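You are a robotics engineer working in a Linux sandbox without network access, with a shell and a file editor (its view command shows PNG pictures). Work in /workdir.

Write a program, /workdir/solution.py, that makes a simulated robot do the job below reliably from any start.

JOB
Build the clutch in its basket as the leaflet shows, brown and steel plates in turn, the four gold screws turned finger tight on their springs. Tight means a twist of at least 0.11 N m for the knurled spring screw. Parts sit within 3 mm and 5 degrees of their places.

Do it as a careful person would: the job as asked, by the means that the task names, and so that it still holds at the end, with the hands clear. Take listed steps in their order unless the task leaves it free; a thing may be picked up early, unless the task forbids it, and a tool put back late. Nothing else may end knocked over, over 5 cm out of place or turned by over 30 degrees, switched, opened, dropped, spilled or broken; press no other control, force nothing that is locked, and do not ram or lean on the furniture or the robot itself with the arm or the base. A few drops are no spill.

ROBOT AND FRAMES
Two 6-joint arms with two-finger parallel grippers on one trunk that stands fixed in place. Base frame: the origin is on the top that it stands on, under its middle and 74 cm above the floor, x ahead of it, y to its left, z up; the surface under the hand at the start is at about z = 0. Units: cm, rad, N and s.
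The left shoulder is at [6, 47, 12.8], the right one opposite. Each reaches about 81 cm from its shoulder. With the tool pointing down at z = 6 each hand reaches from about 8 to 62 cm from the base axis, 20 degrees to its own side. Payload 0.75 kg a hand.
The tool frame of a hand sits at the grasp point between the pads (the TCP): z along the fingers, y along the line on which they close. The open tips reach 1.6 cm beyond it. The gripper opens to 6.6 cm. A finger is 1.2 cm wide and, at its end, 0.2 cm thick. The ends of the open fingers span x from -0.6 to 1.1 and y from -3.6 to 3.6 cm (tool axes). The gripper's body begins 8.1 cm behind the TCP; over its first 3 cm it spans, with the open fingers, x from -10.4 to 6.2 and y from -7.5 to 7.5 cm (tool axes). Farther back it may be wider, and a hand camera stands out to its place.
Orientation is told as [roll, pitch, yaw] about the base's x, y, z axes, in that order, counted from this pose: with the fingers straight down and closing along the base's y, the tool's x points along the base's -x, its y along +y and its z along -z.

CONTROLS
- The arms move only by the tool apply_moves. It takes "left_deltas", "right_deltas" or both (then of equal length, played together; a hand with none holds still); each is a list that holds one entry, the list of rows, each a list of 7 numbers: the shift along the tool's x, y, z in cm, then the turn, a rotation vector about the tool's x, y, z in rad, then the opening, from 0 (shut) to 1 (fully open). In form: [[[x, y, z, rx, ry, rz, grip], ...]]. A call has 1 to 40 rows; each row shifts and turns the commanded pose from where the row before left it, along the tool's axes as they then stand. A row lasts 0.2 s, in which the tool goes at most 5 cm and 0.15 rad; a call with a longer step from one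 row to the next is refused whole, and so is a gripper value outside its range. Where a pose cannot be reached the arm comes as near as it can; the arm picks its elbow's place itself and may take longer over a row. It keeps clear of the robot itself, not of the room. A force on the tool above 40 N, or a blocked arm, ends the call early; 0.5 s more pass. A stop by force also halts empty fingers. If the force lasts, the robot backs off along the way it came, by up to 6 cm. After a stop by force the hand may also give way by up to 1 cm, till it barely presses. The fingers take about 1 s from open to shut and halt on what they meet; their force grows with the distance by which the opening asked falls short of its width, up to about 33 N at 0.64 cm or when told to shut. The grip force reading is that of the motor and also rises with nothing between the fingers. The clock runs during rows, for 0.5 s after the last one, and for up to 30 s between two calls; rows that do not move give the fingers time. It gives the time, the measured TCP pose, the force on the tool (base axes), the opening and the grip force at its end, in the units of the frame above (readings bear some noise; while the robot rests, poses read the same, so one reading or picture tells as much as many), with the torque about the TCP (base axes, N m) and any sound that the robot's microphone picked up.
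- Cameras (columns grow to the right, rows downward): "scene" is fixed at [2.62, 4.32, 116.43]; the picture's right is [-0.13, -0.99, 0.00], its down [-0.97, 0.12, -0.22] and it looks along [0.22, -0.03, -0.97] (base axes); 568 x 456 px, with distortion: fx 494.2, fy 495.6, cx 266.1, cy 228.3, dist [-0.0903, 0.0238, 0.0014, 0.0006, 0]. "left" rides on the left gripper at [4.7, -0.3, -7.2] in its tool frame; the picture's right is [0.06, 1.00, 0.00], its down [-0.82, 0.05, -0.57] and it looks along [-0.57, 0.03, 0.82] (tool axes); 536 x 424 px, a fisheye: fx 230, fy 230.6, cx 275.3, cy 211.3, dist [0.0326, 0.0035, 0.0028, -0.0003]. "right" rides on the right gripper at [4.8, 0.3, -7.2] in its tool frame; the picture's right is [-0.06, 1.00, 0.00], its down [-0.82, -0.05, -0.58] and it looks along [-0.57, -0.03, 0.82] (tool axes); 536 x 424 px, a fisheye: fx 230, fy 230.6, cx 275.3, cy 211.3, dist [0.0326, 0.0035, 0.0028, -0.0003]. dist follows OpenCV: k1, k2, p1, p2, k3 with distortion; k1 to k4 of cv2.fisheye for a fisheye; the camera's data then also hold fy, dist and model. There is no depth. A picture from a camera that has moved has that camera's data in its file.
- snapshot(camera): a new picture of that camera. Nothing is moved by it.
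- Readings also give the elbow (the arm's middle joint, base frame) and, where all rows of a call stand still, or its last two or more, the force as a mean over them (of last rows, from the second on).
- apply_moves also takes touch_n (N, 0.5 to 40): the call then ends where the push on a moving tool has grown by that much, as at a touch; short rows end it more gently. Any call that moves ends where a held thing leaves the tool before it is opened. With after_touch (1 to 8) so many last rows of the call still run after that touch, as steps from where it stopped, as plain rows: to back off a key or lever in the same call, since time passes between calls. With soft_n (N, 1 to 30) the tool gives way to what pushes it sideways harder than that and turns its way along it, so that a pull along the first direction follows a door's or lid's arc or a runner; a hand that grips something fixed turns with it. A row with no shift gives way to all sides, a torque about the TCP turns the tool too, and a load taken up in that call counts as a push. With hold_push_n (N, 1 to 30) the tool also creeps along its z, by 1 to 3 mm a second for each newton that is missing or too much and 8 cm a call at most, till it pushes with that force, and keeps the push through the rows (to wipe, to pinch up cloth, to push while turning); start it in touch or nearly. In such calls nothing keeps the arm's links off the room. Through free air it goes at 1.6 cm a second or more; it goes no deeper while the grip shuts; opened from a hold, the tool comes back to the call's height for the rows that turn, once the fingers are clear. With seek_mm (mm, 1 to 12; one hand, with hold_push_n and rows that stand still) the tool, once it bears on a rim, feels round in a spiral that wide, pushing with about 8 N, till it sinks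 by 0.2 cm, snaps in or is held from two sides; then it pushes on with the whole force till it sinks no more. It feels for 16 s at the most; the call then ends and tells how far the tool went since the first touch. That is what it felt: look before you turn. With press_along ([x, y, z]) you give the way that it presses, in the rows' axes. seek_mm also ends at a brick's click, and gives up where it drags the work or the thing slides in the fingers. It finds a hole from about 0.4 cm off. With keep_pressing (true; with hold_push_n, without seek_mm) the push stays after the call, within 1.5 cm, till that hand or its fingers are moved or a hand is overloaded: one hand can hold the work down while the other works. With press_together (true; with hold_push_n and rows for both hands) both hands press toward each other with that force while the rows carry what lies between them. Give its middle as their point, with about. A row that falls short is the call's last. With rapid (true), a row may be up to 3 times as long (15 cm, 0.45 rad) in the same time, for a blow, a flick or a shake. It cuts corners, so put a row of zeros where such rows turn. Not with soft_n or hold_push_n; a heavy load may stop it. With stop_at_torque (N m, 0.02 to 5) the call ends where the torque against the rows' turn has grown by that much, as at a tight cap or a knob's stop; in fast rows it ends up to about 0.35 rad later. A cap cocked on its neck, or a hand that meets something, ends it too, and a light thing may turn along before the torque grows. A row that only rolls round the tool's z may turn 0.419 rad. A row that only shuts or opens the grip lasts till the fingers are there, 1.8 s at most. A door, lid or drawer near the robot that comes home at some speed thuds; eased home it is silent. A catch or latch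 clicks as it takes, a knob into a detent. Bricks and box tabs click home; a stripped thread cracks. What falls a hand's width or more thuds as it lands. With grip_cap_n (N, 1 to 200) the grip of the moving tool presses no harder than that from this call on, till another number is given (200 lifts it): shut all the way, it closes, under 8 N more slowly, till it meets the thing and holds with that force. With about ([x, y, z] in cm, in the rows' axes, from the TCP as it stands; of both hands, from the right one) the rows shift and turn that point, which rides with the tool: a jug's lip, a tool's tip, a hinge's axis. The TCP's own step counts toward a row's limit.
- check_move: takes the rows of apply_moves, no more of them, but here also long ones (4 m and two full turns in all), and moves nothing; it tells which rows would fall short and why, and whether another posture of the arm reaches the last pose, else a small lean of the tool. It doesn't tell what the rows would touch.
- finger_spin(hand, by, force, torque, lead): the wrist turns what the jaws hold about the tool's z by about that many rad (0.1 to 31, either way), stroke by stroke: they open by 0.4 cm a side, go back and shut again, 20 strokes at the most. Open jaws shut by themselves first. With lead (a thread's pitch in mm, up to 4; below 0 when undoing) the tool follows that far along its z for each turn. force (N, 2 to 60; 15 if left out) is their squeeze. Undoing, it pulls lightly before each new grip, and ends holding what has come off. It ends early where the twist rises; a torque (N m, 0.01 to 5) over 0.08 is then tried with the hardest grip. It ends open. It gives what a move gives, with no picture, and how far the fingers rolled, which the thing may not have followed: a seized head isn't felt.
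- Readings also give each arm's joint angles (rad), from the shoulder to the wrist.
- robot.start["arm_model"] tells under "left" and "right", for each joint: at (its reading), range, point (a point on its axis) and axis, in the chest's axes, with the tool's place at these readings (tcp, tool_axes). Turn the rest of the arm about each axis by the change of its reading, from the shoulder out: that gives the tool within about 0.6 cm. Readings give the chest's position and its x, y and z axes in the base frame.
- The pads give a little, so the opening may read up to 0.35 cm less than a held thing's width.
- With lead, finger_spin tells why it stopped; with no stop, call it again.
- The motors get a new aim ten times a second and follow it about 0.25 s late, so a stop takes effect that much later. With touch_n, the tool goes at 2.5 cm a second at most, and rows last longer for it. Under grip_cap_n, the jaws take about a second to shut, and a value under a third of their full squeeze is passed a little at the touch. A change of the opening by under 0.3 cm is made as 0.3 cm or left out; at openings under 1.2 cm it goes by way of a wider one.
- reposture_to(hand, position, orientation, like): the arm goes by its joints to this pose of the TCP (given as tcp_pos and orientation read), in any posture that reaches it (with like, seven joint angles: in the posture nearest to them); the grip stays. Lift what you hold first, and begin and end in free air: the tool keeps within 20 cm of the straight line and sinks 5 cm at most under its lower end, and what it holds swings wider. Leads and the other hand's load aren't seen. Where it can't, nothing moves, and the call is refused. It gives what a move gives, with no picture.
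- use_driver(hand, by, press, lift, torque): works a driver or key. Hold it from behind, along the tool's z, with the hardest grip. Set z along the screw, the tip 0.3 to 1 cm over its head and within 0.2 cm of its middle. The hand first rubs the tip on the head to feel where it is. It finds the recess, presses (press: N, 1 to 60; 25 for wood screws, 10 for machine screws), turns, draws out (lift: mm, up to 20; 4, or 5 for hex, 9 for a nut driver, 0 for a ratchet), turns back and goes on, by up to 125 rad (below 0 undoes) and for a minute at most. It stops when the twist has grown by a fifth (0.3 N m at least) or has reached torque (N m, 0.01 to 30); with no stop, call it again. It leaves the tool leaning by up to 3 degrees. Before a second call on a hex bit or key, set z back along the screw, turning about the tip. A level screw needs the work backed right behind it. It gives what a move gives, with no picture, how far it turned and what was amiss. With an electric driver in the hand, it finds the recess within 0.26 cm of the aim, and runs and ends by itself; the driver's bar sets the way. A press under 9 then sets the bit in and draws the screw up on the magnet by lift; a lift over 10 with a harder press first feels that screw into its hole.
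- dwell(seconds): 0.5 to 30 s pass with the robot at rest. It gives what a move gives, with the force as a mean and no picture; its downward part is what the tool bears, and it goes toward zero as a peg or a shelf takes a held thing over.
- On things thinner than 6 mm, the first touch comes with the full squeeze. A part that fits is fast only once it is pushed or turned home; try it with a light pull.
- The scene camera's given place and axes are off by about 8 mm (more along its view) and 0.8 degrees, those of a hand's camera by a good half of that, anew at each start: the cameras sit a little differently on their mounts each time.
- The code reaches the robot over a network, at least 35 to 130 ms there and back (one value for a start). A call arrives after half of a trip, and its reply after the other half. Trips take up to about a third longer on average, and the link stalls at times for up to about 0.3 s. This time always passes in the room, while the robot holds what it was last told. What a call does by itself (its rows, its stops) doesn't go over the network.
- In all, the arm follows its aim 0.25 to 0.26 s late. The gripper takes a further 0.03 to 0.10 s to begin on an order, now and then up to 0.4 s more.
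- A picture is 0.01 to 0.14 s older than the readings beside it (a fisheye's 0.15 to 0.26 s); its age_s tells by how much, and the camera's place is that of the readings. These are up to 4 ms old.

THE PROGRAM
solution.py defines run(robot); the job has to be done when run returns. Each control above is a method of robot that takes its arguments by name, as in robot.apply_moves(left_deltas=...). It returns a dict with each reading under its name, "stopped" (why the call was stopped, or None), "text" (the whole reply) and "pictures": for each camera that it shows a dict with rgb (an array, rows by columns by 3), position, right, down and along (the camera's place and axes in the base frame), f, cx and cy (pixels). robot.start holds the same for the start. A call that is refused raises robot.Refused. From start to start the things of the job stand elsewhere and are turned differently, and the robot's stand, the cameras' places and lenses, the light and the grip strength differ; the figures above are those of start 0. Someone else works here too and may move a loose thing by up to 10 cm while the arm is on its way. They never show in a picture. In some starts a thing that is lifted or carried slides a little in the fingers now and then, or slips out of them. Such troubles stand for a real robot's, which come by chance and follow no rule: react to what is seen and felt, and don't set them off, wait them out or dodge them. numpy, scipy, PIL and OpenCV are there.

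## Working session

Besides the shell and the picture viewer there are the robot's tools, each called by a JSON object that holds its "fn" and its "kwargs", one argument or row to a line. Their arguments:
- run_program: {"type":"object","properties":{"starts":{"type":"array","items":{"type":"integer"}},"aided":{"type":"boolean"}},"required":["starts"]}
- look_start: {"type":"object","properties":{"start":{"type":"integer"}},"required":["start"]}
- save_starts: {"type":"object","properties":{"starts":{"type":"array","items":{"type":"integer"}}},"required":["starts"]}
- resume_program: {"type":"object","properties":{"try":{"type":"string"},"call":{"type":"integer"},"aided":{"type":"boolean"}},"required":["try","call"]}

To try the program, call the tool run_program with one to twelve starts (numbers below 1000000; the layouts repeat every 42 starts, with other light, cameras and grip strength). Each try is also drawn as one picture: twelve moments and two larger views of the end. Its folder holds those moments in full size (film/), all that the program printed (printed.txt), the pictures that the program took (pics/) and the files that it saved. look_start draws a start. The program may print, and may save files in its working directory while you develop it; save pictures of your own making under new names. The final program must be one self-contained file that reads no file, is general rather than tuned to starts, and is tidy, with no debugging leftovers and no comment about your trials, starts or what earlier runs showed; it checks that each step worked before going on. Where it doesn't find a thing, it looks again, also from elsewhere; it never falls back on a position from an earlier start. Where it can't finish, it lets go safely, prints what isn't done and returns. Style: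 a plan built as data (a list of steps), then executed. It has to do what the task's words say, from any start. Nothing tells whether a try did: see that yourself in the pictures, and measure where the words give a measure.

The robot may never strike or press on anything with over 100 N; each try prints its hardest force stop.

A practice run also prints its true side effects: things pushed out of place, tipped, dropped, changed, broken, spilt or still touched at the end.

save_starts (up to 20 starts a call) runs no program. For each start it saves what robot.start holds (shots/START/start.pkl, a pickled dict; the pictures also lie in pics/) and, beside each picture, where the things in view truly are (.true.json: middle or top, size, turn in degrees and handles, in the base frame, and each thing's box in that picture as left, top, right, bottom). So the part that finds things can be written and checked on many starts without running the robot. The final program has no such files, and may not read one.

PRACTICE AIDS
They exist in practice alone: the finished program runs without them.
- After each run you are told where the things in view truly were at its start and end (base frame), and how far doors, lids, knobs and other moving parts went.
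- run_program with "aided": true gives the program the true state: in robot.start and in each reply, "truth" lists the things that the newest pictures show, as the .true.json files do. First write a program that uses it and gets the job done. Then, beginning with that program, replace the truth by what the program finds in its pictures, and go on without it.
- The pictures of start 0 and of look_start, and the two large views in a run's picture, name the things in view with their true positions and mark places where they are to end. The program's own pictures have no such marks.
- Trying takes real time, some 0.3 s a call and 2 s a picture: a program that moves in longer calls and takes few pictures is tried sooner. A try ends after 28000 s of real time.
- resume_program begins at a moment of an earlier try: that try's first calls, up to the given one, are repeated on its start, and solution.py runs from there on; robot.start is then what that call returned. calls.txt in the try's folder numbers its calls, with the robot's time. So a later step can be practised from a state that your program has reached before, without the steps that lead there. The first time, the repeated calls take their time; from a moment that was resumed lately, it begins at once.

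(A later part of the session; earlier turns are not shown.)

```bash
cd /workdir; sed -n 1210,1730p solution.py
```

```text
def find_clutch(view):
    """Try the model on every patch of blue."""
    blue = (blueness(view.rgb) > 0.12) & (view.clear > 0) & (view.rgb.max(2) > 30)
    patches, count = ndimage.label(ndimage.binary_closing(ndimage.binary_opening(blue), iterations=4))
    fits = []
    for patch in np.argsort(-np.bincount(patches.ravel(), minlength=count + 1)[1:])[:4] + 1:
        places = view.at_height(np.argwhere(patches == patch)[:, ::-1], BASE_TOP)[:, :2]
        middle, _, degrees = cv2.minAreaRect(places.astype(np.float32))
        for turn in (0.0, wrapped(np.radians(degrees), np.pi / 2)):
            fits.append(fit_clutch_roughly(view, shift(*middle, 0) @ yawed(turn)))
    return [fit for fit in fits if fit.support > 0.6 and fit.count > 200 and lean(fit.pose) < 0.25]


def white_balance(views, clutch):
    """The gains that make the clutch's bare metal grey."""
    points = carry(clutch.pose, CLUTCH.bare_metal)
    colours = np.vstack([view.sample(view.rgb, view.project(points[in_sight(view, points, [clutch])])) for view in views])
    colours = colours[(colours.max(1) < 240) & (colours.min(1) > 40)]
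    return np.median(colours[:, 1:2] / colours, 0)


@dataclass
class Sighting:
    """The clutch as one picture shows it, in the tool frame."""
    angles: np.ndarray
    pose: np.ndarray
    weight: np.ndarray

    @classmethod
    def of(cls, view, fit):
        covariance = 4 * fit.covariance + np.diag(np.square([0.03] * 3 + [0.0015] * 3))
        return cls(view.angles, inverse(view.tool) @ fit.pose, np.linalg.inv(np.linalg.cholesky(covariance)))


def calibrate(arm, sightings, clutch, clutch_known):
    """Fit the arm's errors, and the clutch's place unless it is known, to the sightings."""
    sizes = arm.ERROR_SIZES if clutch_known else np.r_[arm.ERROR_SIZES[:6], 0.3, 0.3, arm.ERROR_SIZES[8:]]

    def placed(values):
        return clutch if clutch_known else shift(*values[18:20], 0) @ yawed(values[20])

    def misses(values):
        arm.set_errors(values[:18].copy())
        seen = [s.weight @ difference(s.pose, inverse(arm.tool_at(s.angles)) @ placed(values)) for s in sightings]
        return np.concatenate([*seen, values[:18] / sizes])

    first = arm.errors if clutch_known else np.r_[arm.errors, clutch[:2, 3], heading(clutch)]
    best = least_squares(misses, first, loss="soft_l1", f_scale=3.0, x_scale="jac", max_nfev=12).x
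    return placed(best), np.sqrt(np.mean(misses(best)[:-18] ** 2))


def varied(postures, count):
    """The first posture and others that differ most from each other, in a handy order."""
    if not postures:
        return []
    scaled = np.array(postures) * [3, 2, 1.5, 1.5, 1.5, 0.6]
    chosen = [0]
    while len(chosen) < min(count, len(postures)):
        chosen.append(int(np.linalg.norm(scaled[:, None] - scaled[chosen], axis=2).min(1).argmax()))
    ordered = [chosen.pop(0)]
    while chosen:
        ordered.append(min(chosen, key=lambda k: np.abs(postures[k] - postures[ordered[-1]]).max()))
        chosen.remove(ordered[-1])
    return [postures[k] for k in ordered]


# ---------------------------------------------------------------- finding things in pictures

class Chart:
    """The pictures laid onto a level plane and averaged."""
    CELL = 0.2

    def __init__(self, views, low, high, z):
        self.points = lattice(np.arange(low[0], high[0], self.CELL), np.arange(low[1], high[1], self.CELL), [z])[:, :, 0]
        self.sheets = []
        for view in views:
            distance = np.linalg.norm(self.points - view.eye, axis=2)
            pixels = view.project(self.points).astype(np.float32)
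            weight = view.sample(view.clear, pixels) * ramp((view.eye[2] - z) / distance, 0.3, 0.7) * (30 / distance) ** 3
            self.sheets.append((view, pixels, weight.astype(np.float32)))
        self.cover = sum(weight for _, _, weight in self.sheets)

    def of(self, colour):
        return sum(weight * view.shows(colour, pixels) for view, pixels, weight in self.sheets) / (self.cover + 0.01)

    def matches(self, shape, turns, least):
        """Scores and level poses, the best first, at which the shape's footprint has its colour and the border round it has not."""
        cells = int((shape.size + shape.border) / self.CELL)
        ticks = self.CELL * np.arange(-cells, cells + 1)
        layer, scores = self.of(shape.colours[0]), []
        for turn in turns:
            gap = shape.footprint(lattice(ticks, ticks, [0])[:, :, 0] @ rot(turn * Z))
            inner, outer = gap < 0, (gap > 0.35 * shape.border) & (gap < shape.border)
            scores.append(cv2.filter2D(layer, -1, inner / inner.sum() - outer / outer.sum(), borderType=cv2.BORDER_REPLICATE))
        best = np.max(scores, 0)
        peaks = np.argwhere((best > least) & (best == ndimage.maximum_filter(best, int(min(shape.size, 6) / self.CELL) | 1)))
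        return [(best[i, j], shift(*self.points[i, j]) @ yawed(turns[np.argmax([score[i, j] for score in scores])]))
                for i, j in sorted(peaks, key=lambda peak: -best[tuple(peak)])]


def best_views(views, points, others, count):
    """The nearest views that show most of the points."""
    near = sorted(views, key=lambda view: np.linalg.norm(view.eye - points.mean(0)))
    near = [view for view in near if view.sees(points).mean() > 0.55][:2 * count]
    return [view for view in near if in_sight(view, points, others).mean() > 0.5][:count]


def find_fixtures(views, shape, chart, others):
    fits = []
    for _, guess in chart.matches(shape, shape.turns, 0.12)[:3 * shape.most]:
        pose = frame(guess[:3, :3], guess[:3, 3] * [1, 1, 0])
        chosen = best_views(views, carry(pose, shape.edges(Z)[0][0].points), [], 4)
        fits.append(fit_edges(chosen, outline_of(shape, others), pose, [1, 1, 0.1, 0.005, 0.005, 0.1], shape.reaches))
    found = []
    for fit in sorted(fits, key=lambda fit: -fit.support):
        if fit.support > 0.55 and fit.count > 60 and all(thing.distance(carry(fit.pose, Z)) > 3 for thing in found + others):
            found.append(Thing(shape, shift(*fit.pose[:2, 3], 0) @ yawed(heading(fit.pose))))
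    return found[:shape.most]


class Shadows:
    """How well a part, turned in various ways about its core, covers its colours in the pictures."""

    def __init__(self, views, part, core, turns):
        self.part, self.core, self.turns = part, core, np.array(turns)
        self.marks = [(view, *self.cast(view)) for view in views]

    def cast(self, view):
        """March a sheaf of rays up to the part; gives where each comes nearest, and its weight for each colour."""
        part = self.part
        reach = np.linalg.norm(part.hull.centres - part.core, axis=1).max() + part.margin
        ticks = np.arange(-reach, reach, part.grain)
        sheaf = lattice(ticks, ticks, [0]).reshape(-1, 3)
        sheaf = sheaf[np.linalg.norm(sheaf, axis=1) < reach] @ turn_onto(Z, unit(self.core - view.eye)).T
        rays = unit(sheaf + self.core - view.eye)
        points, rays = (sheaf - reach * rays) @ self.turns + part.core, rays @ self.turns
        closest, gap = points, np.full(points.shape[:2], np.inf)
        for _ in range(16):
            ahead = part.distance(points)
            closest, gap = np.where((ahead < gap)[..., None], points, closest), np.minimum(gap, ahead)
            points = points + rays * np.maximum(ahead, 0)[..., None]
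        struck = np.argmin([solid.distance(closest) for solid in part.solids], 0)
        offsets = (closest - part.core) @ self.turns.transpose(0, 2, 1)
        seen = view.sees(self.core + offsets)
        hits = {colour: seen & (gap < 0.03) & np.array([own is colour for own in part.colours])[struck] for colour in part.colours}
        border = seen & (gap > 0.08) & (gap < part.margin)
        area = hits[part.colours[0]].sum(1, keepdims=True) + 3
        weights = {colour: 1.5 * hit / area for colour, hit in hits.items()}
        weights[part.colours[0]] = hits[part.colours[0]] / area - border / (border.sum(1, keepdims=True) + 3)
        used = np.argsort(gap >= part.margin, axis=1, kind="stable")[:, :(gap < part.margin).sum(1).max()]
        return np.take_along_axis(offsets, used[..., None], 1), {colour: np.take_along_axis(weight, used, 1) for colour, weight in weights.items()}

    def rate(self, shifts):
        """A score up to about 1 for each shift (rows) and turn (columns)."""
        scores = 0
        for view, offsets, weights in self.marks:
            slides = view.project(self.core + shifts) - view.project(self.core)
            pixels = view.project(self.core + offsets).astype(np.float32) + slides.astype(np.float32)[:, None, None]
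            scores += sum(((view.shows(colour, pixels) - 0.3) * weight).sum(2) for colour, weight in weights.items())
        lowest = [self.part.lowest(self.pose(turn)) for turn in self.turns] + shifts[:, 2:]
        return scores / len(self.marks) - 0.5 * np.maximum(-0.15 - lowest, 0)

    def pose(self, turn, moved=0.0):
        return frame(turn, self.core + moved - turn @ self.part.core)

    def best(self, step, across, upward, count=1):
        """The best poses and their scores within some steps, no two turned alike."""
        level = step * np.arange(-across, across + 1)
        shifts = lattice(level, level, step * np.arange(-upward, upward + 1)).reshape(-1, 3)
        scores = self.rate(shifts) - 0.01 * np.linalg.norm(shifts, axis=1, keepdims=True)
        chosen = []
        for k in np.argsort(-scores.max(0)):
            if len(chosen) < count and all(self.turns[k][:, 2] @ self.turns[j][:, 2] < np.cos(self.part.unlike) for j in chosen):
                chosen.append(k)
        return [(self.pose(self.turns[k], shifts[scores[:, k].argmax()]), scores[:, k].max()) for k in chosen]


def refit(view, thing, others, pivot, sigma, reaches):
    """Fit a thing to a picture; sigma is the doubt in its pose, along and about the axes of a pivot."""
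    offset, outline = inverse(pivot) @ thing.pose, outline_of(thing.shape, others)
    fit = fit_edges([view], lambda view, pose: [(edges.moved(offset), judge) for edges, judge in outline(view, pose @ offset)], pivot, sigma, reaches)
    return replace(fit, pose=fit.pose @ offset)


def swung(pivot, by):
    """The motion that turns things about a pivot's y."""
    return pivot @ frame(rot(by * Y)) @ inverse(pivot)


def fit_held(view, part, held, slides, swings):
    """The best fit of a part in the fingers, tried up to some steps of sliding and swinging from where it was held."""
    pad = view.tool @ frame(at=PAD)
    fits = []
    for slide, swing in product(range(-slides, slides + 1), range(-swings, swings + 1)):
        guess = Thing(part, pad @ nudge([0.1 * slide, 0, 0.05 * slide, 0, 0.065 * swing, 0]) @ frame(at=-PAD) @ held)
        fit = refit(view, guess, [], pad, [0.12, 0.04, 0.07 + 0.04 * slides, 0.03, 0.06, 0.03], part.reaches)
        fits.append((fit.support * min(1, fit.count / 30) - 0.01 * np.hypot(slide, swing), fit))
    return max(fits, key=lambda entry: entry[0])[1]


def shadow_score(views, part, pose):
    return Shadows(views, part, carry(pose, part.core), [pose[:3, :3]]).rate(np.zeros((1, 3)))[0, 0]


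def face_colour(views, part, pose, others):
    """How much of its usual colour the pictures show on a part's upper face."""
    face = carry(pose, part.face)
    shown = [view.shows(part.colours[0], view.project(face[in_sight(view, face, others)]))
             for view in views if unit(view.eye - pose[:3, 3]) @ pose[:3, 2] > 0.3]
    return sum(map(np.sum, shown)) / (part.coloured * sum(map(len, shown)) + 1)


def likeness(views, part, fit, others):
    """A score up to about 1. A plate need not stand out by its colour: it may lie on bare metal, or lean and mirror the table."""
    score = (1 - part.edge_share) * shadow_score(views, part, fit.pose) + part.edge_share * fit.support
    if not part.folds:
        return score
    return max(score, (fit.support - 0.1) * max(ramp(face_colour(views, part, fit.pose, others), 0.3, 0.8), ramp(lean(fit.pose), 0.15, 0.4)))


def keyed(views, part, pose):
    """A plate's pose, turned about its axis until its tabs, teeth or holes meet the pictures."""
    marks = [(view, *part.edges(carry(inverse(pose), view.eye))[-1]) for view in views]
    turns = [pose[:3, :3] @ rot(turn * Z) for turn in np.arange(0, 2 * np.pi / part.folds, 0.045)]
    shadows = Shadows(views, part, carry(pose, part.core), turns)
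    edges = [np.mean([find_edges(view, edges.moved(shadows.pose(turn)), 2, judge)[2].mean() for view, edges, judge in marks]) for turn in turns]
    return shadows.pose(turns[np.argmax(edges + 2 * shadows.rate(np.zeros((1, 3)))[0])])


def agreed(views, part, pose, others):
    """Each picture is a little off by itself, so the place is the mean of what they show singly."""
    depth = 0.02 if part is SPRING else 0.5
    fits = [fit_edges([view], outline_of(part, others), pose, [0.4, 0.4, depth, 0.01, 0.01, 0.01], (3, 2, 1.5)) for view in views]
    weights = [np.linalg.inv(fit.covariance[:3, :3] + 0.12 ** 2 * np.eye(3)) for fit in fits]
    return pose @ frame(at=np.linalg.solve(sum(weights), sum(weight @ difference(pose, fit.pose)[:3] for weight, fit in zip(weights, fits))))


def polished(views, part, pose, others):
    """A part's pose fitted to the pictures' edges from close to it; and a score up to about 1."""
    sigma = [0.2, 0.2, 0.2, 0.12, 0.12, 0.05]
    if part.folds:
        pose = keyed(views, part, fit_edges(views, outline_of(part, others, slice(1)), pose, sigma, (5, 3, 2)).pose)
    fit = fit_edges(views, outline_of(part, others), pose, sigma, (4, 3, 2, 1.5))
    return fit.pose, likeness(views, part, fit, others)


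def locate(views, part, guess, others, finely=True):
    """The pose of a part whose core lies near the guess, turned in any way; and a score up to about 1."""
    pose, steps = guess, round(1 / part.grain)
    for _ in range(1 + finely):
        (pose, score), = Shadows(views, part, carry(pose, part.core), [pose[:3, :3]]).best(1.5 * part.grain, steps, steps)
        if score > 0.5:
            break
    results = [polished(views, part, guess, others) if finely and part.folds else (pose, 0.0)]
    turns = [turn_onto(guess[:3, 2], axis) @ guess[:3, :3] for axis in part.axes]
    guesses = Shadows(views, part, carry(pose, part.core), turns).best(part.grain, 1, 1, part.guesses if finely else 1) if score > 0.12 else []
    for pose, _ in guesses:
        (pose, score), = Shadows(views, part, carry(pose, part.core), [pose[:3, :3]]).best(part.grain / 2, 3, 3)
        if finely or part.folds:
            pose, score = polished(views, part, pose, others)
        results.append((pose, score))
        if len(results) > 4 and max(score for _, score in results) > 0.86:
            break
    pose, score = max(results, key=lambda result: result[1] + 0.04 * part.is_steady(result[0]))
    return (agreed(views, part, pose, others) if finely else pose), score


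def is_taken(thing, others):
    """Whether other things already fill the place of a thing."""
    if isinstance(thing.shape, SmallPart):
        return any(other.distance(thing.core) < 0.35 or (other.shape is SPRING and np.linalg.norm(other.core - thing.core) < 1.2) for other in others)
    return any(np.mean(other.distance(carry(thing.pose, thing.shape.face)) < 0.35) > 0.4 for other in others)


def is_borne(thing, others):
    """Whether a thing lies on the table or on other things."""
    return thing.shape.lowest(thing.pose) < 1.6 or any(other.distance(thing.rims).min() < 0.7 for other in others)


def find_parts(views, part, charts, others, count, rejected=()):
    """Up to count such parts beside the other things, the surest first."""
    found, tried = [], list(rejected)
    for _, guess in sorted((match for chart in charts for match in chart.matches(part, [0.0], 0.14)), key=lambda match: -match[0]):
        thing = Thing(part, guess @ frame(at=-part.core))
        known = others + [earlier for earlier, _ in found]
        if is_taken(thing, known) or not is_borne(thing, known) or any(apart(guess, earlier) < 1.3 for earlier in tried):
            continue
        if len(tried) > len(rejected) + count + 6 or sum(score > 0.62 for _, score in found) >= count:
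            break
        tried.append(guess)
        chosen = best_views(views, thing.rims, others, 4)
        if len(chosen) > 1:
            thing.pose, score = locate(chosen, part, thing.pose, others, finely=False)
            if score > part.least_score and not is_taken(thing, known):
                found.append((thing, score))
    return [thing for thing, _ in sorted(found, key=lambda entry: -entry[1])[:count]]


# ---------------------------------------------------------------- finding a plate that has fallen onto other things

LEVELS = np.arange(0, 12, 0.1)


def relief(things, floor):
    """How high the things stand over points of the table."""
    heights = np.zeros(floor.shape[:-1], np.float32)
    for thing in things:
        near = np.linalg.norm((floor - thing.pose[:3, 3])[..., :2], axis=-1) < thing.shape.size
        columns = carry(inverse(thing.pose), floor[near][:, None] + LEVELS[:, None] * Z)
        heights[near] = np.maximum(heights[near], (thing.shape.inside(columns) * LEVELS).max(1))
    return heights


def resting_states(part, low, high, things):
    """The ways in which a plate can lie on the things: its place (x, y, z) and its lean (about x and y)."""
    cell, reach = 0.35, 19
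    floor = lattice(np.arange(low[0], high[0], cell), np.arange(low[1], high[1], cell), [0])[:, :, 0]
    middles = floor[reach:-reach, reach:-reach]
    windows = np.lib.stride_tricks.sliding_window_view(relief(things, floor), middles.shape[:2])
    underside = lattice(*2 * [np.arange(-6.3, 6.4, 0.45)], [0]).reshape(-1, 3)
    underside = underside[part.distance(underside) < 0.08]
    leans = lattice(*2 * [0.08 * np.arange(-17, 18)], [0])[:, :, 0]
    heights = np.empty(leans.shape[:2] + middles.shape[:2], np.float32)
    for index in np.ndindex(leans.shape[:2]):
        offsets = (underside @ rot(leans[index]).T).astype(np.float32)
        rows, columns = np.rint(offsets[:, :2] / cell).astype(int).T + reach
        heights[index] = (windows[rows, columns] - offsets[:, 2, None, None]).max(0)
    steady = (heights < ndimage.minimum_filter(heights, (3, 3, 1, 1)) + 0.05) & (np.linalg.norm(leans, axis=2) < 1.3)[..., None, None]
    a, b, i, j = np.nonzero(steady)
    return np.c_[middles[i, j, :2], heights[a, b, i, j], leans[a, b, :2]]


class Evidence:
    """For each cell of a space, how much the pictures agree on an edge and on a plate's colour there."""

    def __init__(self, views, part, low, high, others):
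        self.origin, layers = np.r_[low, 0], []
        for z in np.arange(0, LEVELS[-1], Chart.CELL):
            chart = Chart(views, low, high, z)
            taken = sum(other.distance(chart.points) < 0.4 for other in others if isinstance(other.shape, Plate) and abs(other.core[2] - z) < 3)
            layers.append(np.stack([chart.of(sharp), chart.of(part.colours[0])], -1) * np.equal(taken, 0)[..., None])
        self.cells = np.stack(layers, 2).astype(np.float32)
        self.marks = np.vstack([arc(radius, part.solids[0].high, 24).points for radius, *_ in part.circles])
        self.weights = np.repeat(np.array(part.circles)[:, 1:] * [1, 0.5], 24, 0) / 24

    def rate(self, states):
        scores = []
        for batch in np.array_split(states, 1 + len(states) // 4000):
            points = self.marks @ Rotation.from_rotvec(np.c_[batch[:, 3:], np.zeros(len(batch))]).as_matrix().transpose(0, 2, 1) + batch[:, None, :3]
            cells = np.clip(np.rint((points - self.origin) / Chart.CELL).astype(int), 0, np.subtract(self.cells.shape[:3], 1))
            scores.append((self.cells[cells[..., 0], cells[..., 1], cells[..., 2]] * self.weights).sum((1, 2)))
        return np.concatenate(scores)

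    def climb(self, states):
        """Shake the states, keeping what gets better; gives the best of them, the best first."""
        dice, scores = np.random.default_rng(0), self.rate(states)
        for count, spread in ((4000, 0.25), (1200, 0.15), (400, 0.08)):
            best = np.argsort(-scores)[:count]
            states, scores = states[best], scores[best]
            for _ in range(25):
                trials = states + spread * dice.normal(size=states.shape) * [1, 1, 1, 0.2, 0.2]
                rated = self.rate(trials)
                states, scores = np.where((rated > scores)[:, None], trials, states), np.maximum(rated, scores)
        return states[np.argsort(-scores)]


def find_fallen(views, part, low, high, others):
    """The likeliest pose of a plate that lies anyhow on the other things, and its score."""
    tried, results = [], []
    for state in Evidence(views, part, low, high, others).climb(resting_states(part, low, high, others)):
        if len(tried) < 8 and all(np.linalg.norm((state - earlier) * [1, 1, 1, 5, 5]) > 1 for earlier in tried):
            tried.append(state)
            results.append(polished(views, part, frame(rot([*state[3:], 0]), state[:3]), others))
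    return max((result for result in results if not is_taken(Thing(part, result[0]), others)), key=lambda result: result[1], default=(None, 0))


# ---------------------------------------------------------------- what is on the table, and ways between it

class World:
    def __init__(self, arms, parts):
        self.clutch, self.parts, self.mirages = None, parts, {part: [] for part in parts}
        self.fixtures = [Thing(MAST, np.eye(4))] + [Thing(ARM_FOOT, shift(*arm.shoulder[:2], 0)) for arm in arms]
        self.forbidden, self.built, self.loose = [], [], []

    @property
    def standing(self):
        return ([self.clutch] if self.clutch else []) + self.fixtures + self.built

    @property
    def things(self):
        return self.standing + self.loose

    def missing(self, part):
        return self.parts.count(part) - sum(thing.shape is part for thing in self.built + self.loose)

    def besides(self, thing):
        return [other for other in self.things if other is not thing]

    @contextmanager
    def without(self, thing):
        loose, self.loose = self.loose, [other for other in self.loose if other is not thing]
        try:
            yield
        finally:
            self.loose = loose

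    def keep_out(self, height, behind):
        """Until the table has been looked over, count it as covered to a height, and as high as the leaflet from some x on."""
        covered = Shape(Block((0, 0, 0), (100, 100, height)), Block((behind + 50, 0, 0), (50, 100, LEAFLET.TOP)))
        self.forbidden = [Thing(OFF_LIMITS, np.eye(4)), Thing(covered, np.eye(4))]

    def gaps(self, balls, extra=(), floor=0.0):
        """The balls' distances from the floor (first row) and from each thing that is near."""
        rows = [balls.centres[:, 2] - balls.radii - floor]
        for thing in (*self.things, *self.forbidden, *extra):
            near = np.linalg.norm(balls.centres - thing.pose[:3, 3], axis=1) - balls.radii < thing.shape.size + 6
            if near.any():
                rows.append(np.full(len(near), 6.0))
                rows[-1][near] = thing.distance(balls.centres[near]) - balls.radii[near]
        return np.array(rows)


class Rig:
    """Both arms, moving through the room without touching anything."""
    CRUISE, CLUTTER = 13.0, 2.5

    def __init__(self, robot, parts):
        self.robot = robot
        self.arms = [Arm(robot, side) for side in ("right", "left")]
        self.world = World(self.arms, parts)
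        self.dice = np.random.default_rng(0)

    def other(self, arm):
        return self.arms[arm is self.arms[0]]

    def other_body(self, arm):
        other = self.other(arm)
        return Thing(Shape(other.hull(other.angles)), np.eye(4))

    def room_at(self, arm, postures):
        hulls = [arm.hull(angles) for angles in postures]
        balls = Balls(np.vstack([hull.centres for hull in hulls]), np.concatenate([hull.radii for hull in hulls]))
        return self.world.gaps(balls, extra=[self.other_body(arm)], floor=self.CLUTTER).min(0).reshape(len(hulls), -1).min(1)

    @staticmethod
    def raised(arm, pose, by):
        """A pose higher up, drawn in toward the shoulder as far as the arm needs it."""
        inward = -rot(arm.bearing(pose[:3, 3]) * Z) @ X
        poses = (frame(at=by * Z + back * inward) @ pose for back in np.arange(0, 16, 0.5))
        return next((pose for pose in poses if arm.solve(pose) is not None), None)

    def ways(self, arm, goal):
        """Ways to a posture, the plainest first."""
        def above(angles):
            pose = self.raised(arm, arm.tool_at(angles), max(2.0, self.CRUISE - np.min(arm.hull(angles).centres[:, 2])))
            return [] if pose is None else [arm.solve(pose)]

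        def drawn_in(angles, height):
            bearing = arm.bearing(arm.tool_at(angles)[:3, 3])
            home = arm.solve(frame(hand_axes(bearing), arm.shoulder * [1, 1, 0] + rot(bearing * Z) @ [27, 0, height]))
            return [] if home is None else [np.r_[home[:5], angles[5]]]

        leave, arrive = above(arm.angles), above(goal)
        yield from ([goal], leave + [goal], arrive + [goal], leave + arrive + [goal])
        for height in (24, 16, 30):
            for first, last in (([], []), (leave, []), ([], arrive), (leave, arrive)):
                yield first + drawn_in(arm.angles, height) + drawn_in(goal, height) + last + [goal]
        for count in range(240):
            via = arm.angles + (goal - arm.angles) * self.dice.random(6) + 0.25 * self.dice.normal(size=6)
            if arm.strain(arm.tool_at(via)) < 6:
                yield leave * (count % 4 > 1) + [via] + arrive * (count % 2) + [goal]

    def travel(self, arm, pose):
        goal = arm.solve(pose)
        if goal is None:
            raise Trouble(f"the {arm.side} arm cannot reach a pose")
        best, best_lack = None, 1.5
        for count, way in enumerate(self.ways(arm, goal)):
            stops = [arm.angles, *way]
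            postures = np.vstack([np.linspace(a, b, 2 + int(np.linalg.norm((b - a) * LEVERS) / 2)) for a, b in zip(stops, stops[1:])])
            gone = np.r_[0, np.cumsum(np.linalg.norm(np.diff(postures, axis=0) * LEVERS, axis=1))]
            room = self.room_at(arm, postures)
            wanted = np.minimum(2.8, np.minimum(room[0] + 0.15 * gone, room[-1] + 0.15 * (gone[-1] - gone)) - 0.2)
            lack = np.max(wanted - room)
            if lack < best_lack and room.min() > min(0.3, room[0] - 0.1, room[-1] - 0.1):
                best, best_lack = way, lack
            if best_lack <= 0.01 * count:
                break
        if best is None:
            raise Trouble(f"the {arm.side} arm finds no free way")
        arm.follow(best, 3.0 if arm.load else 4.0)

    def park(self, arm):
        outward = np.sign(arm.shoulder[1]) * 0.1
        pose = frame(hand_axes(outward), arm.shoulder * [1, 1, 0] + rot(outward * Z) @ [20, 0, 24])
        if arm.miss(pose) > 4:
            self.travel(arm, pose)

    def rise(self, arm, by):
        """Lift the hand straight up, as far as that goes, and on inward."""
        start = arm.tool
        straight = [height for height in np.arange(by, 0.4, -0.5) if arm.solve(shift(0, 0, height) @ start) is not None]
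        if straight:
            arm.move(shift(0, 0, straight[0]) @ start, 0.2, 1, 1.2)
        slanting = self.raised(arm, start, by)
        if (not straight or straight[0] < by - 0.1) and slanting is not None:
            arm.move(slanting, 0.2, 1, 1.2)


# ---------------------------------------------------------------- looking about

class Lookout(Rig):
    """Finds out where the arms truly are and what lies where."""

    def __init__(self, robot, parts):
        super().__init__(robot, parts)
        self.setbacks, self.lost = 0, []

    def noise(self):
        """Added to costs, so that after a setback another way is tried."""
        return 0.7 * min(self.setbacks, 4) * self.dice.random()
```

```bash
cd /workdir; sed -n 1730,2160p solution.py
```

```text
        return 0.7 * min(self.setbacks, 4) * self.dice.random()

    def use(self, arm):
        self.park(self.other(arm))

    def free_postures(self, arm, poses, room):
        postures = [arm.solve(pose) for pose in poses if arm.strain(pose) < 2.5]
        return [angles for angles, gap in zip(postures, self.room_at(arm, postures)) if gap > room] if postures else []

    def look_from(self, arm, angles):
        self.travel(arm, arm.tool_at(angles))
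        if arm.grip < 1:
            arm.set_opening(FULL_OPENING)
        return arm.look()

    def first_views(self):
        yield [arm.look() for arm in self.arms]
        for arm in self.arms:
            self.use(arm)
            for place in lattice((32, 24), np.sign(arm.shoulder[1]) * np.array([0, -10, 12]), [0]).reshape(-1, 3):
                poses = [arm.look_pose(place, arm.bearing(place), slant, 34) for slant in (0.3, 0.5, 0.7)]
                yield [self.look_from(arm, angles) for angles in self.free_postures(arm, poses, 2)[:1]]

    def find_the_clutch(self):
        self.world.keep_out(11, 48)
        for views in self.first_views():
            fits = [fit for view in views for fit in find_clutch(view)]
            if fits:
                pose = max(fits, key=lambda fit: fit.support).pose
                self.world.clutch = Thing(CLUTCH, shift(*pose[:2, 3], 0) @ yawed(heading(pose)))
                self.world.keep_out(8, pose[0, 3] + 20)
                return
        raise Trouble("the clutch basket is nowhere to be seen")

    def calibrate(self, arm, clutch_known):
        """Look at the clutch from all sides, and learn the arm's errors from where it appears."""
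        clutch = self.world.clutch
        middle = carry(clutch.pose, 3 * Z)
        poses = [arm.look_pose(middle, arm.bearing(middle) + turn, slant, distance, aside) for slant in (0.2, 0.45, 0, 0.75, -0.3)
                 for turn in both_ways(0.8, 1.6, 2.5) for distance in (28, 24) for aside in both_ways(0.3)]
        postures = self.free_postures(arm, poses, 4.5)
        views, sightings = [], []
        for angles in varied(postures, 8) + varied(postures[1::2], 8):
            view = self.look_from(arm, angles)
            fit = fit_clutch_roughly(view, clutch.pose)
            if fit.support > 0.68 and fit.count > 200 and abs(difference(clutch.pose, fit.pose)[5]) < 0.4:
                views.append(view)
                sightings.append(Sighting.of(view, fit))
                clutch.pose, misfit = calibrate(arm, sightings, clutch.pose, clutch_known)
                if len(sightings) >= 8 and misfit < 1.5:
                    break
        else:
            if len(sightings) < 5 or misfit > 3:
                raise Trouble(f"the {arm.side} camera does not show the clutch well enough")
        for view in views:
            view.tool, view.pose = arm.tool_at(view.angles), arm.tool_at(view.angles) @ arm.mount
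        arm.white = white_balance(views, clutch)
        if not clutch_known:
            clutch.pose = max((clutch.pose, clutch.pose @ yawed(np.pi / 2)),
                              key=lambda pose: fit_edges(views, outline_of(CLUTCH), pose, [0.1] * 3 + [0.005] * 3, (2, 1.5)).support)

    def survey(self, arm):
        """Pictures that show the arm's part of the table, each place from several sides."""
        cells = lattice(np.arange(1, 72, 3), np.arange(-63, 64, 3), [1]).reshape(-1, 3)
        own, foreign = (np.hypot(*(cells - each.shoulder)[:, :2].T) for each in (arm, self.other(arm)))
        cells = cells[(own > 11) & (own < 70) & (own < foreign + 8)]
        inward = -np.sign(arm.shoulder[1])
        poses = [frame(hand_axes(inward * bearing + turn, slant), arm.shoulder * [1, 1, 0] + rot(inward * bearing * Z) @ [reach, 0, height])
                 for bearing in np.arange(-0.7, 1.5, 0.3) for reach, height in ((18, 22), (28, 22), (38, 22), (47, 19), (42, 32))
                 for turn in both_ways(0.9, 1.8) for slant in (0.15, 0.5)]
        postures = self.free_postures(arm, poses, 3)
        eye, worth = arm.look(), []
        for angles in postures:
            eye.tool, eye.pose = arm.tool_at(angles), arm.tool_at(angles) @ arm.mount
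            distance = np.linalg.norm(cells - eye.eye, axis=1)
            worth.append(eye.sees(cells) * ramp(distance, 52, 32) * ramp(eye.eye[2] / distance, 0.45, 0.7))
        lack, chosen = np.full(len(cells), 2.6), []
        while len(chosen) < 11:
            gains = np.minimum(worth, lack) @ lack
            gains[chosen] = 0
            if gains.max() < 0.04 * len(cells):
                break
            chosen.append(int(gains.argmax()))
            lack = np.maximum(lack - worth[chosen[-1]], 0)
        return [self.look_from(arm, angles) for angles in varied([postures[k] for k in chosen], len(chosen))]

    def by_range(self, point):
        return sorted(self.arms, key=lambda arm: arm.range_to(point))

    def close_views(self, thing, arm, count=2, distance=None):
        """Pictures of a thing from close by and from different sides."""
        self.use(arm)
        near = distance or (17 if isinstance(thing.shape, SmallPart) else 23)
        options = []
        for turn, slant, farther in lattice(np.linspace(-np.pi, np.pi, 12, endpoint=False), (0.15, 0.4, 0.65, 0.9), (0, 4, 9)).reshape(-1, 3):
            pose = arm.look_pose(thing.core, arm.bearing(thing.core) + turn, slant, near + farther)
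            cost = arm.strain(pose) + 0.2 * farther + 2 * abs(slant - 0.4) + 0.2 * abs(turn) + self.noise()
            if np.isfinite(cost):
                options.append((cost, arm.solve(pose), (pose @ arm.mount)[:3, 3]))
        rooms = self.room_at(arm, [angles for _, angles, _ in options]) if options else []
        options = [(cost + 6 * self.veiled(thing, eye), angles, unit(eye - thing.core))
                   for (cost, angles, eye), room in zip(options, rooms) if room > 2.5]
        views = []
        while options and len(views) < count:
            _, angles, side = min(options, key=lambda option: option[0])
            views.append(self.look_from(arm, angles))
            options = [(cost + 12 * max(0, 0.6 - np.linalg.norm(other - side)), later, other) for cost, later, other in options if later is not angles]
        return views

    def veiled(self, thing, eye):
        """How much of a thing is hidden from eye; a plate that is seen edge on counts as hidden."""
        edge_on = isinstance(thing.shape, Plate) * ramp(abs(unit(eye - thing.core) @ thing.pose[:3, 2]), 0.75, 0.3)
        return edge_on + np.mean(~unhidden(eye, thing.rims, self.world.besides(thing)))

    def views_round(self, thing, count, distance=None):
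        """Close views from both arms, as far as they reach."""
        near, far = self.by_range(thing.core)
        views = self.close_views(thing, far, count // 2, distance) if far.range_to(thing.core) < 72 else []
        return views + self.close_views(thing, near, count - len(views), distance)

    def note_parts(self, views, low, high, parts, heights=()):
        """Add to the loose things those missing parts that the pictures show."""
        world = self.world
        charts = [Chart(views, low, high, z) for z in (1.3, 0.3, 2.2, *heights)]
        for part in parts:
            world.loose += find_parts(views, part, charts, world.things, world.missing(part), world.mirages[part])

    def look_over(self):
        """Calibrate both arms and find everything on the table."""
        world, views = self.world, []
        self.find_the_clutch()
        for rank, arm in enumerate(self.by_range(world.clutch.pose[:3, 3])):
            self.use(arm)
            self.calibrate(arm, rank > 0)
            views += self.survey(arm)
        for shape, z in ((LEAFLET, 0.3), (REST, 1.3), (RACK, 2.2)):
            world.fixtures += find_fixtures(views, shape, Chart(views, *TABLE, z), world.standing)
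        if any(thing.shape is LEAFLET for thing in world.fixtures):
            world.forbidden.pop()
        self.note_parts(views, *TABLE, PARTS)

    def search(self, part):
        """Look the whole table over again for a part."""
        views = []
        for arm in self.arms:
            self.use(arm)
            views += self.survey(arm)
        self.note_parts(views, *TABLE, [part])
        self.world.mirages[part].clear()

    def search_near(self, part, place):
        """Look for a part that has gone from a place. By the clutch it may stand high, so the hands keep above that."""
        world, low, high = self.world, place[:2] - 19, place[:2] + 19
        world.forbidden.append(Thing(Shape(Tube(12, 0, 10.5)), world.clutch.pose))
        try:
            views = self.views_round(Thing(part, shift(*place[:2], 2)), 6, 25)
        finally:
            world.forbidden.pop()
        if views and isinstance(part, Plate):
            pose, score = find_fallen(views, part, low, high, world.things)
            if score > part.least_score:
                return world.loose.append(Thing(part, pose))
        if views:
            self.note_parts(views, low, high, [part], np.arange(3.3, 11, 1.1) if isinstance(part, SmallPart) else ())

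    def find_again(self, part, place):
        """Search round a place, then the whole table, then round the clutch; tells whether the part is found."""
        lacking = self.world.missing(part)
        self.search_near(part, place)
        if self.world.missing(part) == lacking:
            self.search(part)
        if self.world.missing(part) == lacking:
            self.search_near(part, self.world.clutch.pose[:3, 3])
        return self.world.missing(part) < lacking

    def examine(self, thing):
        """Measure a loose thing's pose from close by."""
        part, others = thing.shape, self.world.besides(thing)
        views = self.close_views(thing, self.by_range(thing.core)[0])
        if not views:
            raise Trouble(f"the {part.name} cannot be looked at")
        pose, score = locate(views, part, thing.pose, others)
        if 0.3 < score < (0.84 if part is SCREW else 0.72):
            pose, score = locate(self.views_round(Thing(part, pose), 4) or views, part, pose, others)
        if score < 0.55 - 0.02 * min(self.setbacks, 6) or is_taken(Thing(part, pose), others):
            self.world.loose.remove(thing)
            self.world.mirages[part].append(frame(at=thing.core))
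            self.lost.append(thing)
            raise Trouble(f"the {part.name} is not where it was")
        thing.pose = pose


# ---------------------------------------------------------------- choosing grips and routes

APPROACH, LET_GO, HOVER, OVER_ALL = 3.5, 0.7, 0.5, 11.2
STROKE, LAST_STROKE, THREAD, AROUND_HEAD, BEARING_TWIST = 5.2, 1.6, 0.1, 3.0, 0.035


@dataclass(eq=False)
class LookOver:
    """Calibrate the arms and find what is on the table."""
    name: str


@dataclass(eq=False)
class Insert:
    """Put a part in.

    seat is its origin's place in the clutch, entry the height at which it meets its guide, releases the heights to let go at.
    play is how well it must be lined up, slant how far the hand may lean; slack and cant say how high and aslant it may be let go.
    """
    name: str
    part: Part
    seat: tuple
    entry: float
    releases: tuple
    play: float
    slant: float = 0.95
    slack: float = 0.3
    cant: float = 0.12

    def at(self, z):
        return shift(*self.seat[:2], z)

    @property
    def over(self):
        return OVER_ALL - self.part.lowest(np.eye(4))


@dataclass(eq=False)
class Tighten:
    """Turn the screw on a post down to a height, until it takes more than a twist."""
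    name: str
    post: tuple
    tight: float
    twist: float

    def at(self, z):
        return shift(*self.post, z)


@dataclass
class Take:
    arm: Arm
    grip: Grip
    pose: np.ndarray
    opening: float


def cheapest(options, surcharge, most=np.inf):
    """Of (cost, choice) pairs, the best once surcharge(choice), a costly (cost, result), is added."""
    best = (np.inf, None)
    for count, (cost, choice) in enumerate(sorted(options, key=lambda option: option[0])):
        if cost + 0.25 >= best[0] or count >= most:
            break
        more, result = surcharge(choice)
        if cost + more < best[0]:
            best = (cost + more, result)
    return best


def slope(tool):
    return np.pi - lean(tool)


def backed(tool, by):
    return tool @ shift(0, 0, -by)


class Planner(Lookout):
    """Each method gives the cost of the best way and that way; the cost is infinite where there is none."""

    def crowding(self, arm, tool, opening, on_table=False, wanted=0.6):
        """What it costs that the hand comes near to things; on_table lets the fingers touch the table."""
        angles = arm.solve(tool)
        if angles is None:
            return np.inf
        balls = (fingers(opening) + HAND_BODY).moved(tool) + Balls.at(arm.linkage.forearm(angles), 5.5).moved(arm.foot)
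        gaps = self.world.gaps(balls, floor=-wanted * on_table * (balls.radii == 0)).min(1)
        return np.inf if gaps.min() < wanted / 15 else 3 * np.sum(ramp(gaps, wanted, 0) ** 2)

    def awkwardness(self, arm, tool, steepest=1.0):
        return arm.strain(tool) + 2 * slope(tool) ** 2 + self.noise() if slope(tool) < steepest else np.inf

    def releasing(self, arm, step, grip_pose, width):
        """The height at which to let the part go; the farther it falls, the likelier it is to catch."""
        return cheapest([(0.7 * k ** 1.5, z) for k, z in enumerate(step.releases)],
                        lambda z: (self.crowding(arm, self.world.clutch.pose @ step.at(z) @ grip_pose, width + LET_GO), z))

    def placing(self, arm, step, grip_pose, width):
        """The turn of the part in its seat."""
        def tool(turn, z):
            return self.world.clutch.pose @ step.at(z) @ turn @ grip_pose

        def surcharge(turn):
            way_down = arm.strain(tool(turn, step.over)) / 3 + self.crowding(arm, tool(turn, step.entry + 1.5), width)
            return way_down + (way_down < np.inf and self.releasing(arm, step, turn @ grip_pose, width)[0]), turn

        return cheapest([(self.awkwardness(arm, tool(turn, step.entry), step.slant), turn) for turn in step.part.symmetries], surcharge)

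    def takes(self, thing, grips):
        arms = [arm for arm in self.arms if arm.range_to(thing.core) < 80]
        return [Take(arm, grip, turn @ grip.pose, grip.width + 1.6) for arm in arms for grip in grips for turn in thing.shape.symmetries]

    def taking(self, thing, onward, most=np.inf):
        """How to pick a thing up; onward(arm, grip) is the cost of what is to follow, which is asked at most so often."""
        onward = cache(onward)

        def surcharge(take):
            arm, grip, tool = take.arm, take.grip, thing.pose @ take.pose

            def nearness(opening):
                cost = sum(self.crowding(arm, backed(tool, back), opening, grip.on_table) / (1 + back) for back in (0, 1.2, APPROACH))
                shutting = (self.crowding(arm, tool, width, grip.on_table) for width in np.arange(opening - 0.5, grip.width + 0.05, -0.5))
                return cost if cost < np.inf and max(shutting) < np.inf else np.inf, replace(take, opening=opening)

            if grip.on_table and carry(tool, TIP)[2] > 0.25 or onward.cache_info().misses >= most:
                return np.inf, None
            cost, best = cheapest([(cost, grip.width + gap) for cost, gap in ((0, 1.6), (0.8, 1.0), (3, 0.6))], nearness)
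            return (cost + onward(arm, grip) if best else cost), best

        takes = self.takes(thing, thing.shape.grips)
        with self.world.without(thing):
            return cheapest([(take.grip.cost + self.awkwardness(take.arm, thing.pose @ take.pose), take) for take in takes], surcharge)

    def touching(self, thing):
        """How to set the shut fingers on a ring's band, where it is highest."""
        def cost(take):
            tool = thing.pose @ take.pose
            return take.grip.cost + self.awkwardness(take.arm, tool) + 8 * (thing.core - carry(tool, TIP))[2]

        with self.world.without(thing):
            return cheapest([(cost(take), take) for take in self.takes(thing, thing.shape.touches)],
                            lambda take: (self.crowding(take.arm, thing.pose @ take.pose, 0), take))

    def final_grips(self, arm, step):
        """The best grips with which an arm can put the part in."""
        grips = sorted((grip for grip in step.part.grips if grip.upper), key=lambda grip: grip.cost)
        costs = ((grip.cost + self.placing(arm, step, grip.pose, grip.width)[0], grip) for grip in grips)
        return sorted(islice((entry for entry in costs if entry[0] < np.inf), 5), key=lambda entry: entry[0])[:2]

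    def meeting(self, giver, grip_pose, width, final_grips):
        """Where the giver is to hold out the part, and how the other arm takes it."""
        taker, holding = self.other(giver), (fingers(width + 1) + HAND_BODY).moved(grip_pose)
        takes = []
        for (cost, grip), turn in product(final_grips, np.arange(8) * np.pi / 4):
            pose = yawed(turn + np.arctan2(-grip_pose[0, 1], grip_pose[1, 1])) @ grip.pose
            hand = fingers(grip.width + 1.8) + HAND_BODY
            gap = min(np.min(holding.distance(hand.moved(backed(pose, back)).centres) - hand.radii) for back in (0, 2))
            if gap > 0.3:
                takes.append((cost + 2 * ramp(gap, 1.0, 0.3), Take(taker, grip, pose, grip.width + 1.8)))

        def room(arm, tool, opening):
            return self.crowding(arm, tool, opening, wanted=6) + self.crowding(arm, backed(tool, 6), opening, wanted=6)

        def surcharge(pose):
            cost, take = cheapest([(cost + taker.strain(pose @ take.pose), take) for cost, take in takes],
                                  lambda take: (room(taker, pose @ take.pose, take.opening), take), 3)
            return cost + room(giver, pose @ grip_pose, width) if take else cost, (pose, take)

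        toward = np.sign(taker.shoulder[1]) * np.pi / 2
        turns = [rot((toward + turn) * Z) @ rot((np.pi / 2 - rise) * Y) @ rot(roll * Z)
                 for turn in both_ways(0.4, 0.8) for rise in (0, 0.5, 1.0) for roll in np.arange(8) * np.pi / 4] if takes else []
        poses = [frame(turn, place) for turn in turns for place in lattice((20, 30, 40), (-10, 0, 10), (17, 24)).reshape(-1, 3)]
        least = min((cost for cost, _ in takes), default=0)
        cost, way = cheapest([(giver.strain(pose @ grip_pose) + 0.06 * pose[2, 3] + (apart(pose, self.world.clutch.pose) < 8) + least + self.noise(), pose)
                              for pose in poses], surcharge, 150)
        return cost - least, way

    def direct(self, step, thing):
        return self.taking(thing, lambda arm, grip: self.placing(arm, step, grip.pose, grip.width)[0] if grip.upper else np.inf)

    def hand_to_hand(self, step, thing):
        if not isinstance(thing.shape, SmallPart):
            return np.inf, None
        onward = cache(lambda arm: min((cost for cost, _ in self.final_grips(self.other(arm), step)), default=np.inf))
        return self.taking(thing, lambda arm, grip: np.inf if grip.upper else onward(arm))

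    def layings(self, arm, part, grip_pose, width):
        """Free places on the table for a held part, the handiest for both arms first."""
        spots = lattice(np.arange(9, 54, 3), np.arange(-42, 43, 3), [0.8]).reshape(-1, 3)
        free = self.world.gaps(Balls.at(spots, part.solids[0].radius + 2))[1:].min(0)
        options = []
        for rank, stance in enumerate(part.stances):
            posture = min((frame(rot(stance * Y)) @ turn for turn in part.symmetries), key=lambda posture: slope(posture @ grip_pose))
            posture = frame(at=-carry(posture, part.core) * [1, 1, 0] - part.lowest(posture) * Z) @ posture
            if slope(posture @ grip_pose) < 0.95:
                options += [(0.15 * max(each.range_to(spot) for each in self.arms) + 3 * rank + ramp(room, 2, 0) + self.noise(), spot, posture)
                            for spot, room in zip(spots, free) if room > 0]
        used = []
        for _, spot, posture in sorted(options, key=lambda option: option[0])[:150]:
            if all(np.linalg.norm(spot - earlier) > 5 for earlier in used):
                poses = [shift(*spot[:2], 0) @ yawed(turn) @ posture for turn in np.arange(12) * np.pi / 6]
                cost, pose = cheapest([(self.awkwardness(arm, pose @ grip_pose), pose) for pose in poses], lambda pose: (
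                    sum(self.crowding(arm, backed(shift(0, 0, 0.2) @ pose @ grip_pose, back), width + 1.4, True, 1.5) for back in (0, APPROACH)), pose))
                if cost < 8:
                    used.append(spot)
                    yield pose

    def laying(self, arm, step, grip_pose, width):
        """A place on the table from which the part can go on to its seat."""
        for pose in islice(self.layings(arm, step.part, grip_pose, width), 5):
            thing = Thing(step.part, pose)
            if self.direct(step, thing)[0] < 16 or self.hand_to_hand(step, thing)[0] < 16:
                return pose
        return None

    def by_the_table(self, step, thing):
        return self.taking(thing, lambda arm, grip: np.inf if self.laying(arm, step, grip.pose, grip.width) is None else 0.0, 6)

    def route(self, step, thing):
        """The cost, the kind of route and how to pick the thing up."""
        best = (np.inf, None, None)
        for kind, toll in ((self.direct, 0), (self.hand_to_hand, 8), (self.by_the_table, 14)):
            if toll + 2 < best[0]:
                cost, take = kind(step, thing)
                best = min(best, (cost + toll, kind, take), key=lambda way: way[0])
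        return best


# ---------------------------------------------------------------- handling the parts

class Handler(Planner):
    """Takes parts up, passes them on and lays them down."""

    def spot(self, arm, thing, pivot, doubt, swings=(0,)):
        """Bring a thing's pose up to date from the hand that is about to take it; it may have swung about the pivot's y."""
        view, part, others = arm.look(), thing.shape, self.world.besides(thing)
        results = []
        for swing, reaches in product(swings, ((12, 8, 5, 3, 2, 1.5), (4, 3, 2, 1.5))):
            fit = refit(view, Thing(part, swung(pivot, swing) @ thing.pose), others, pivot, doubt, reaches)
```

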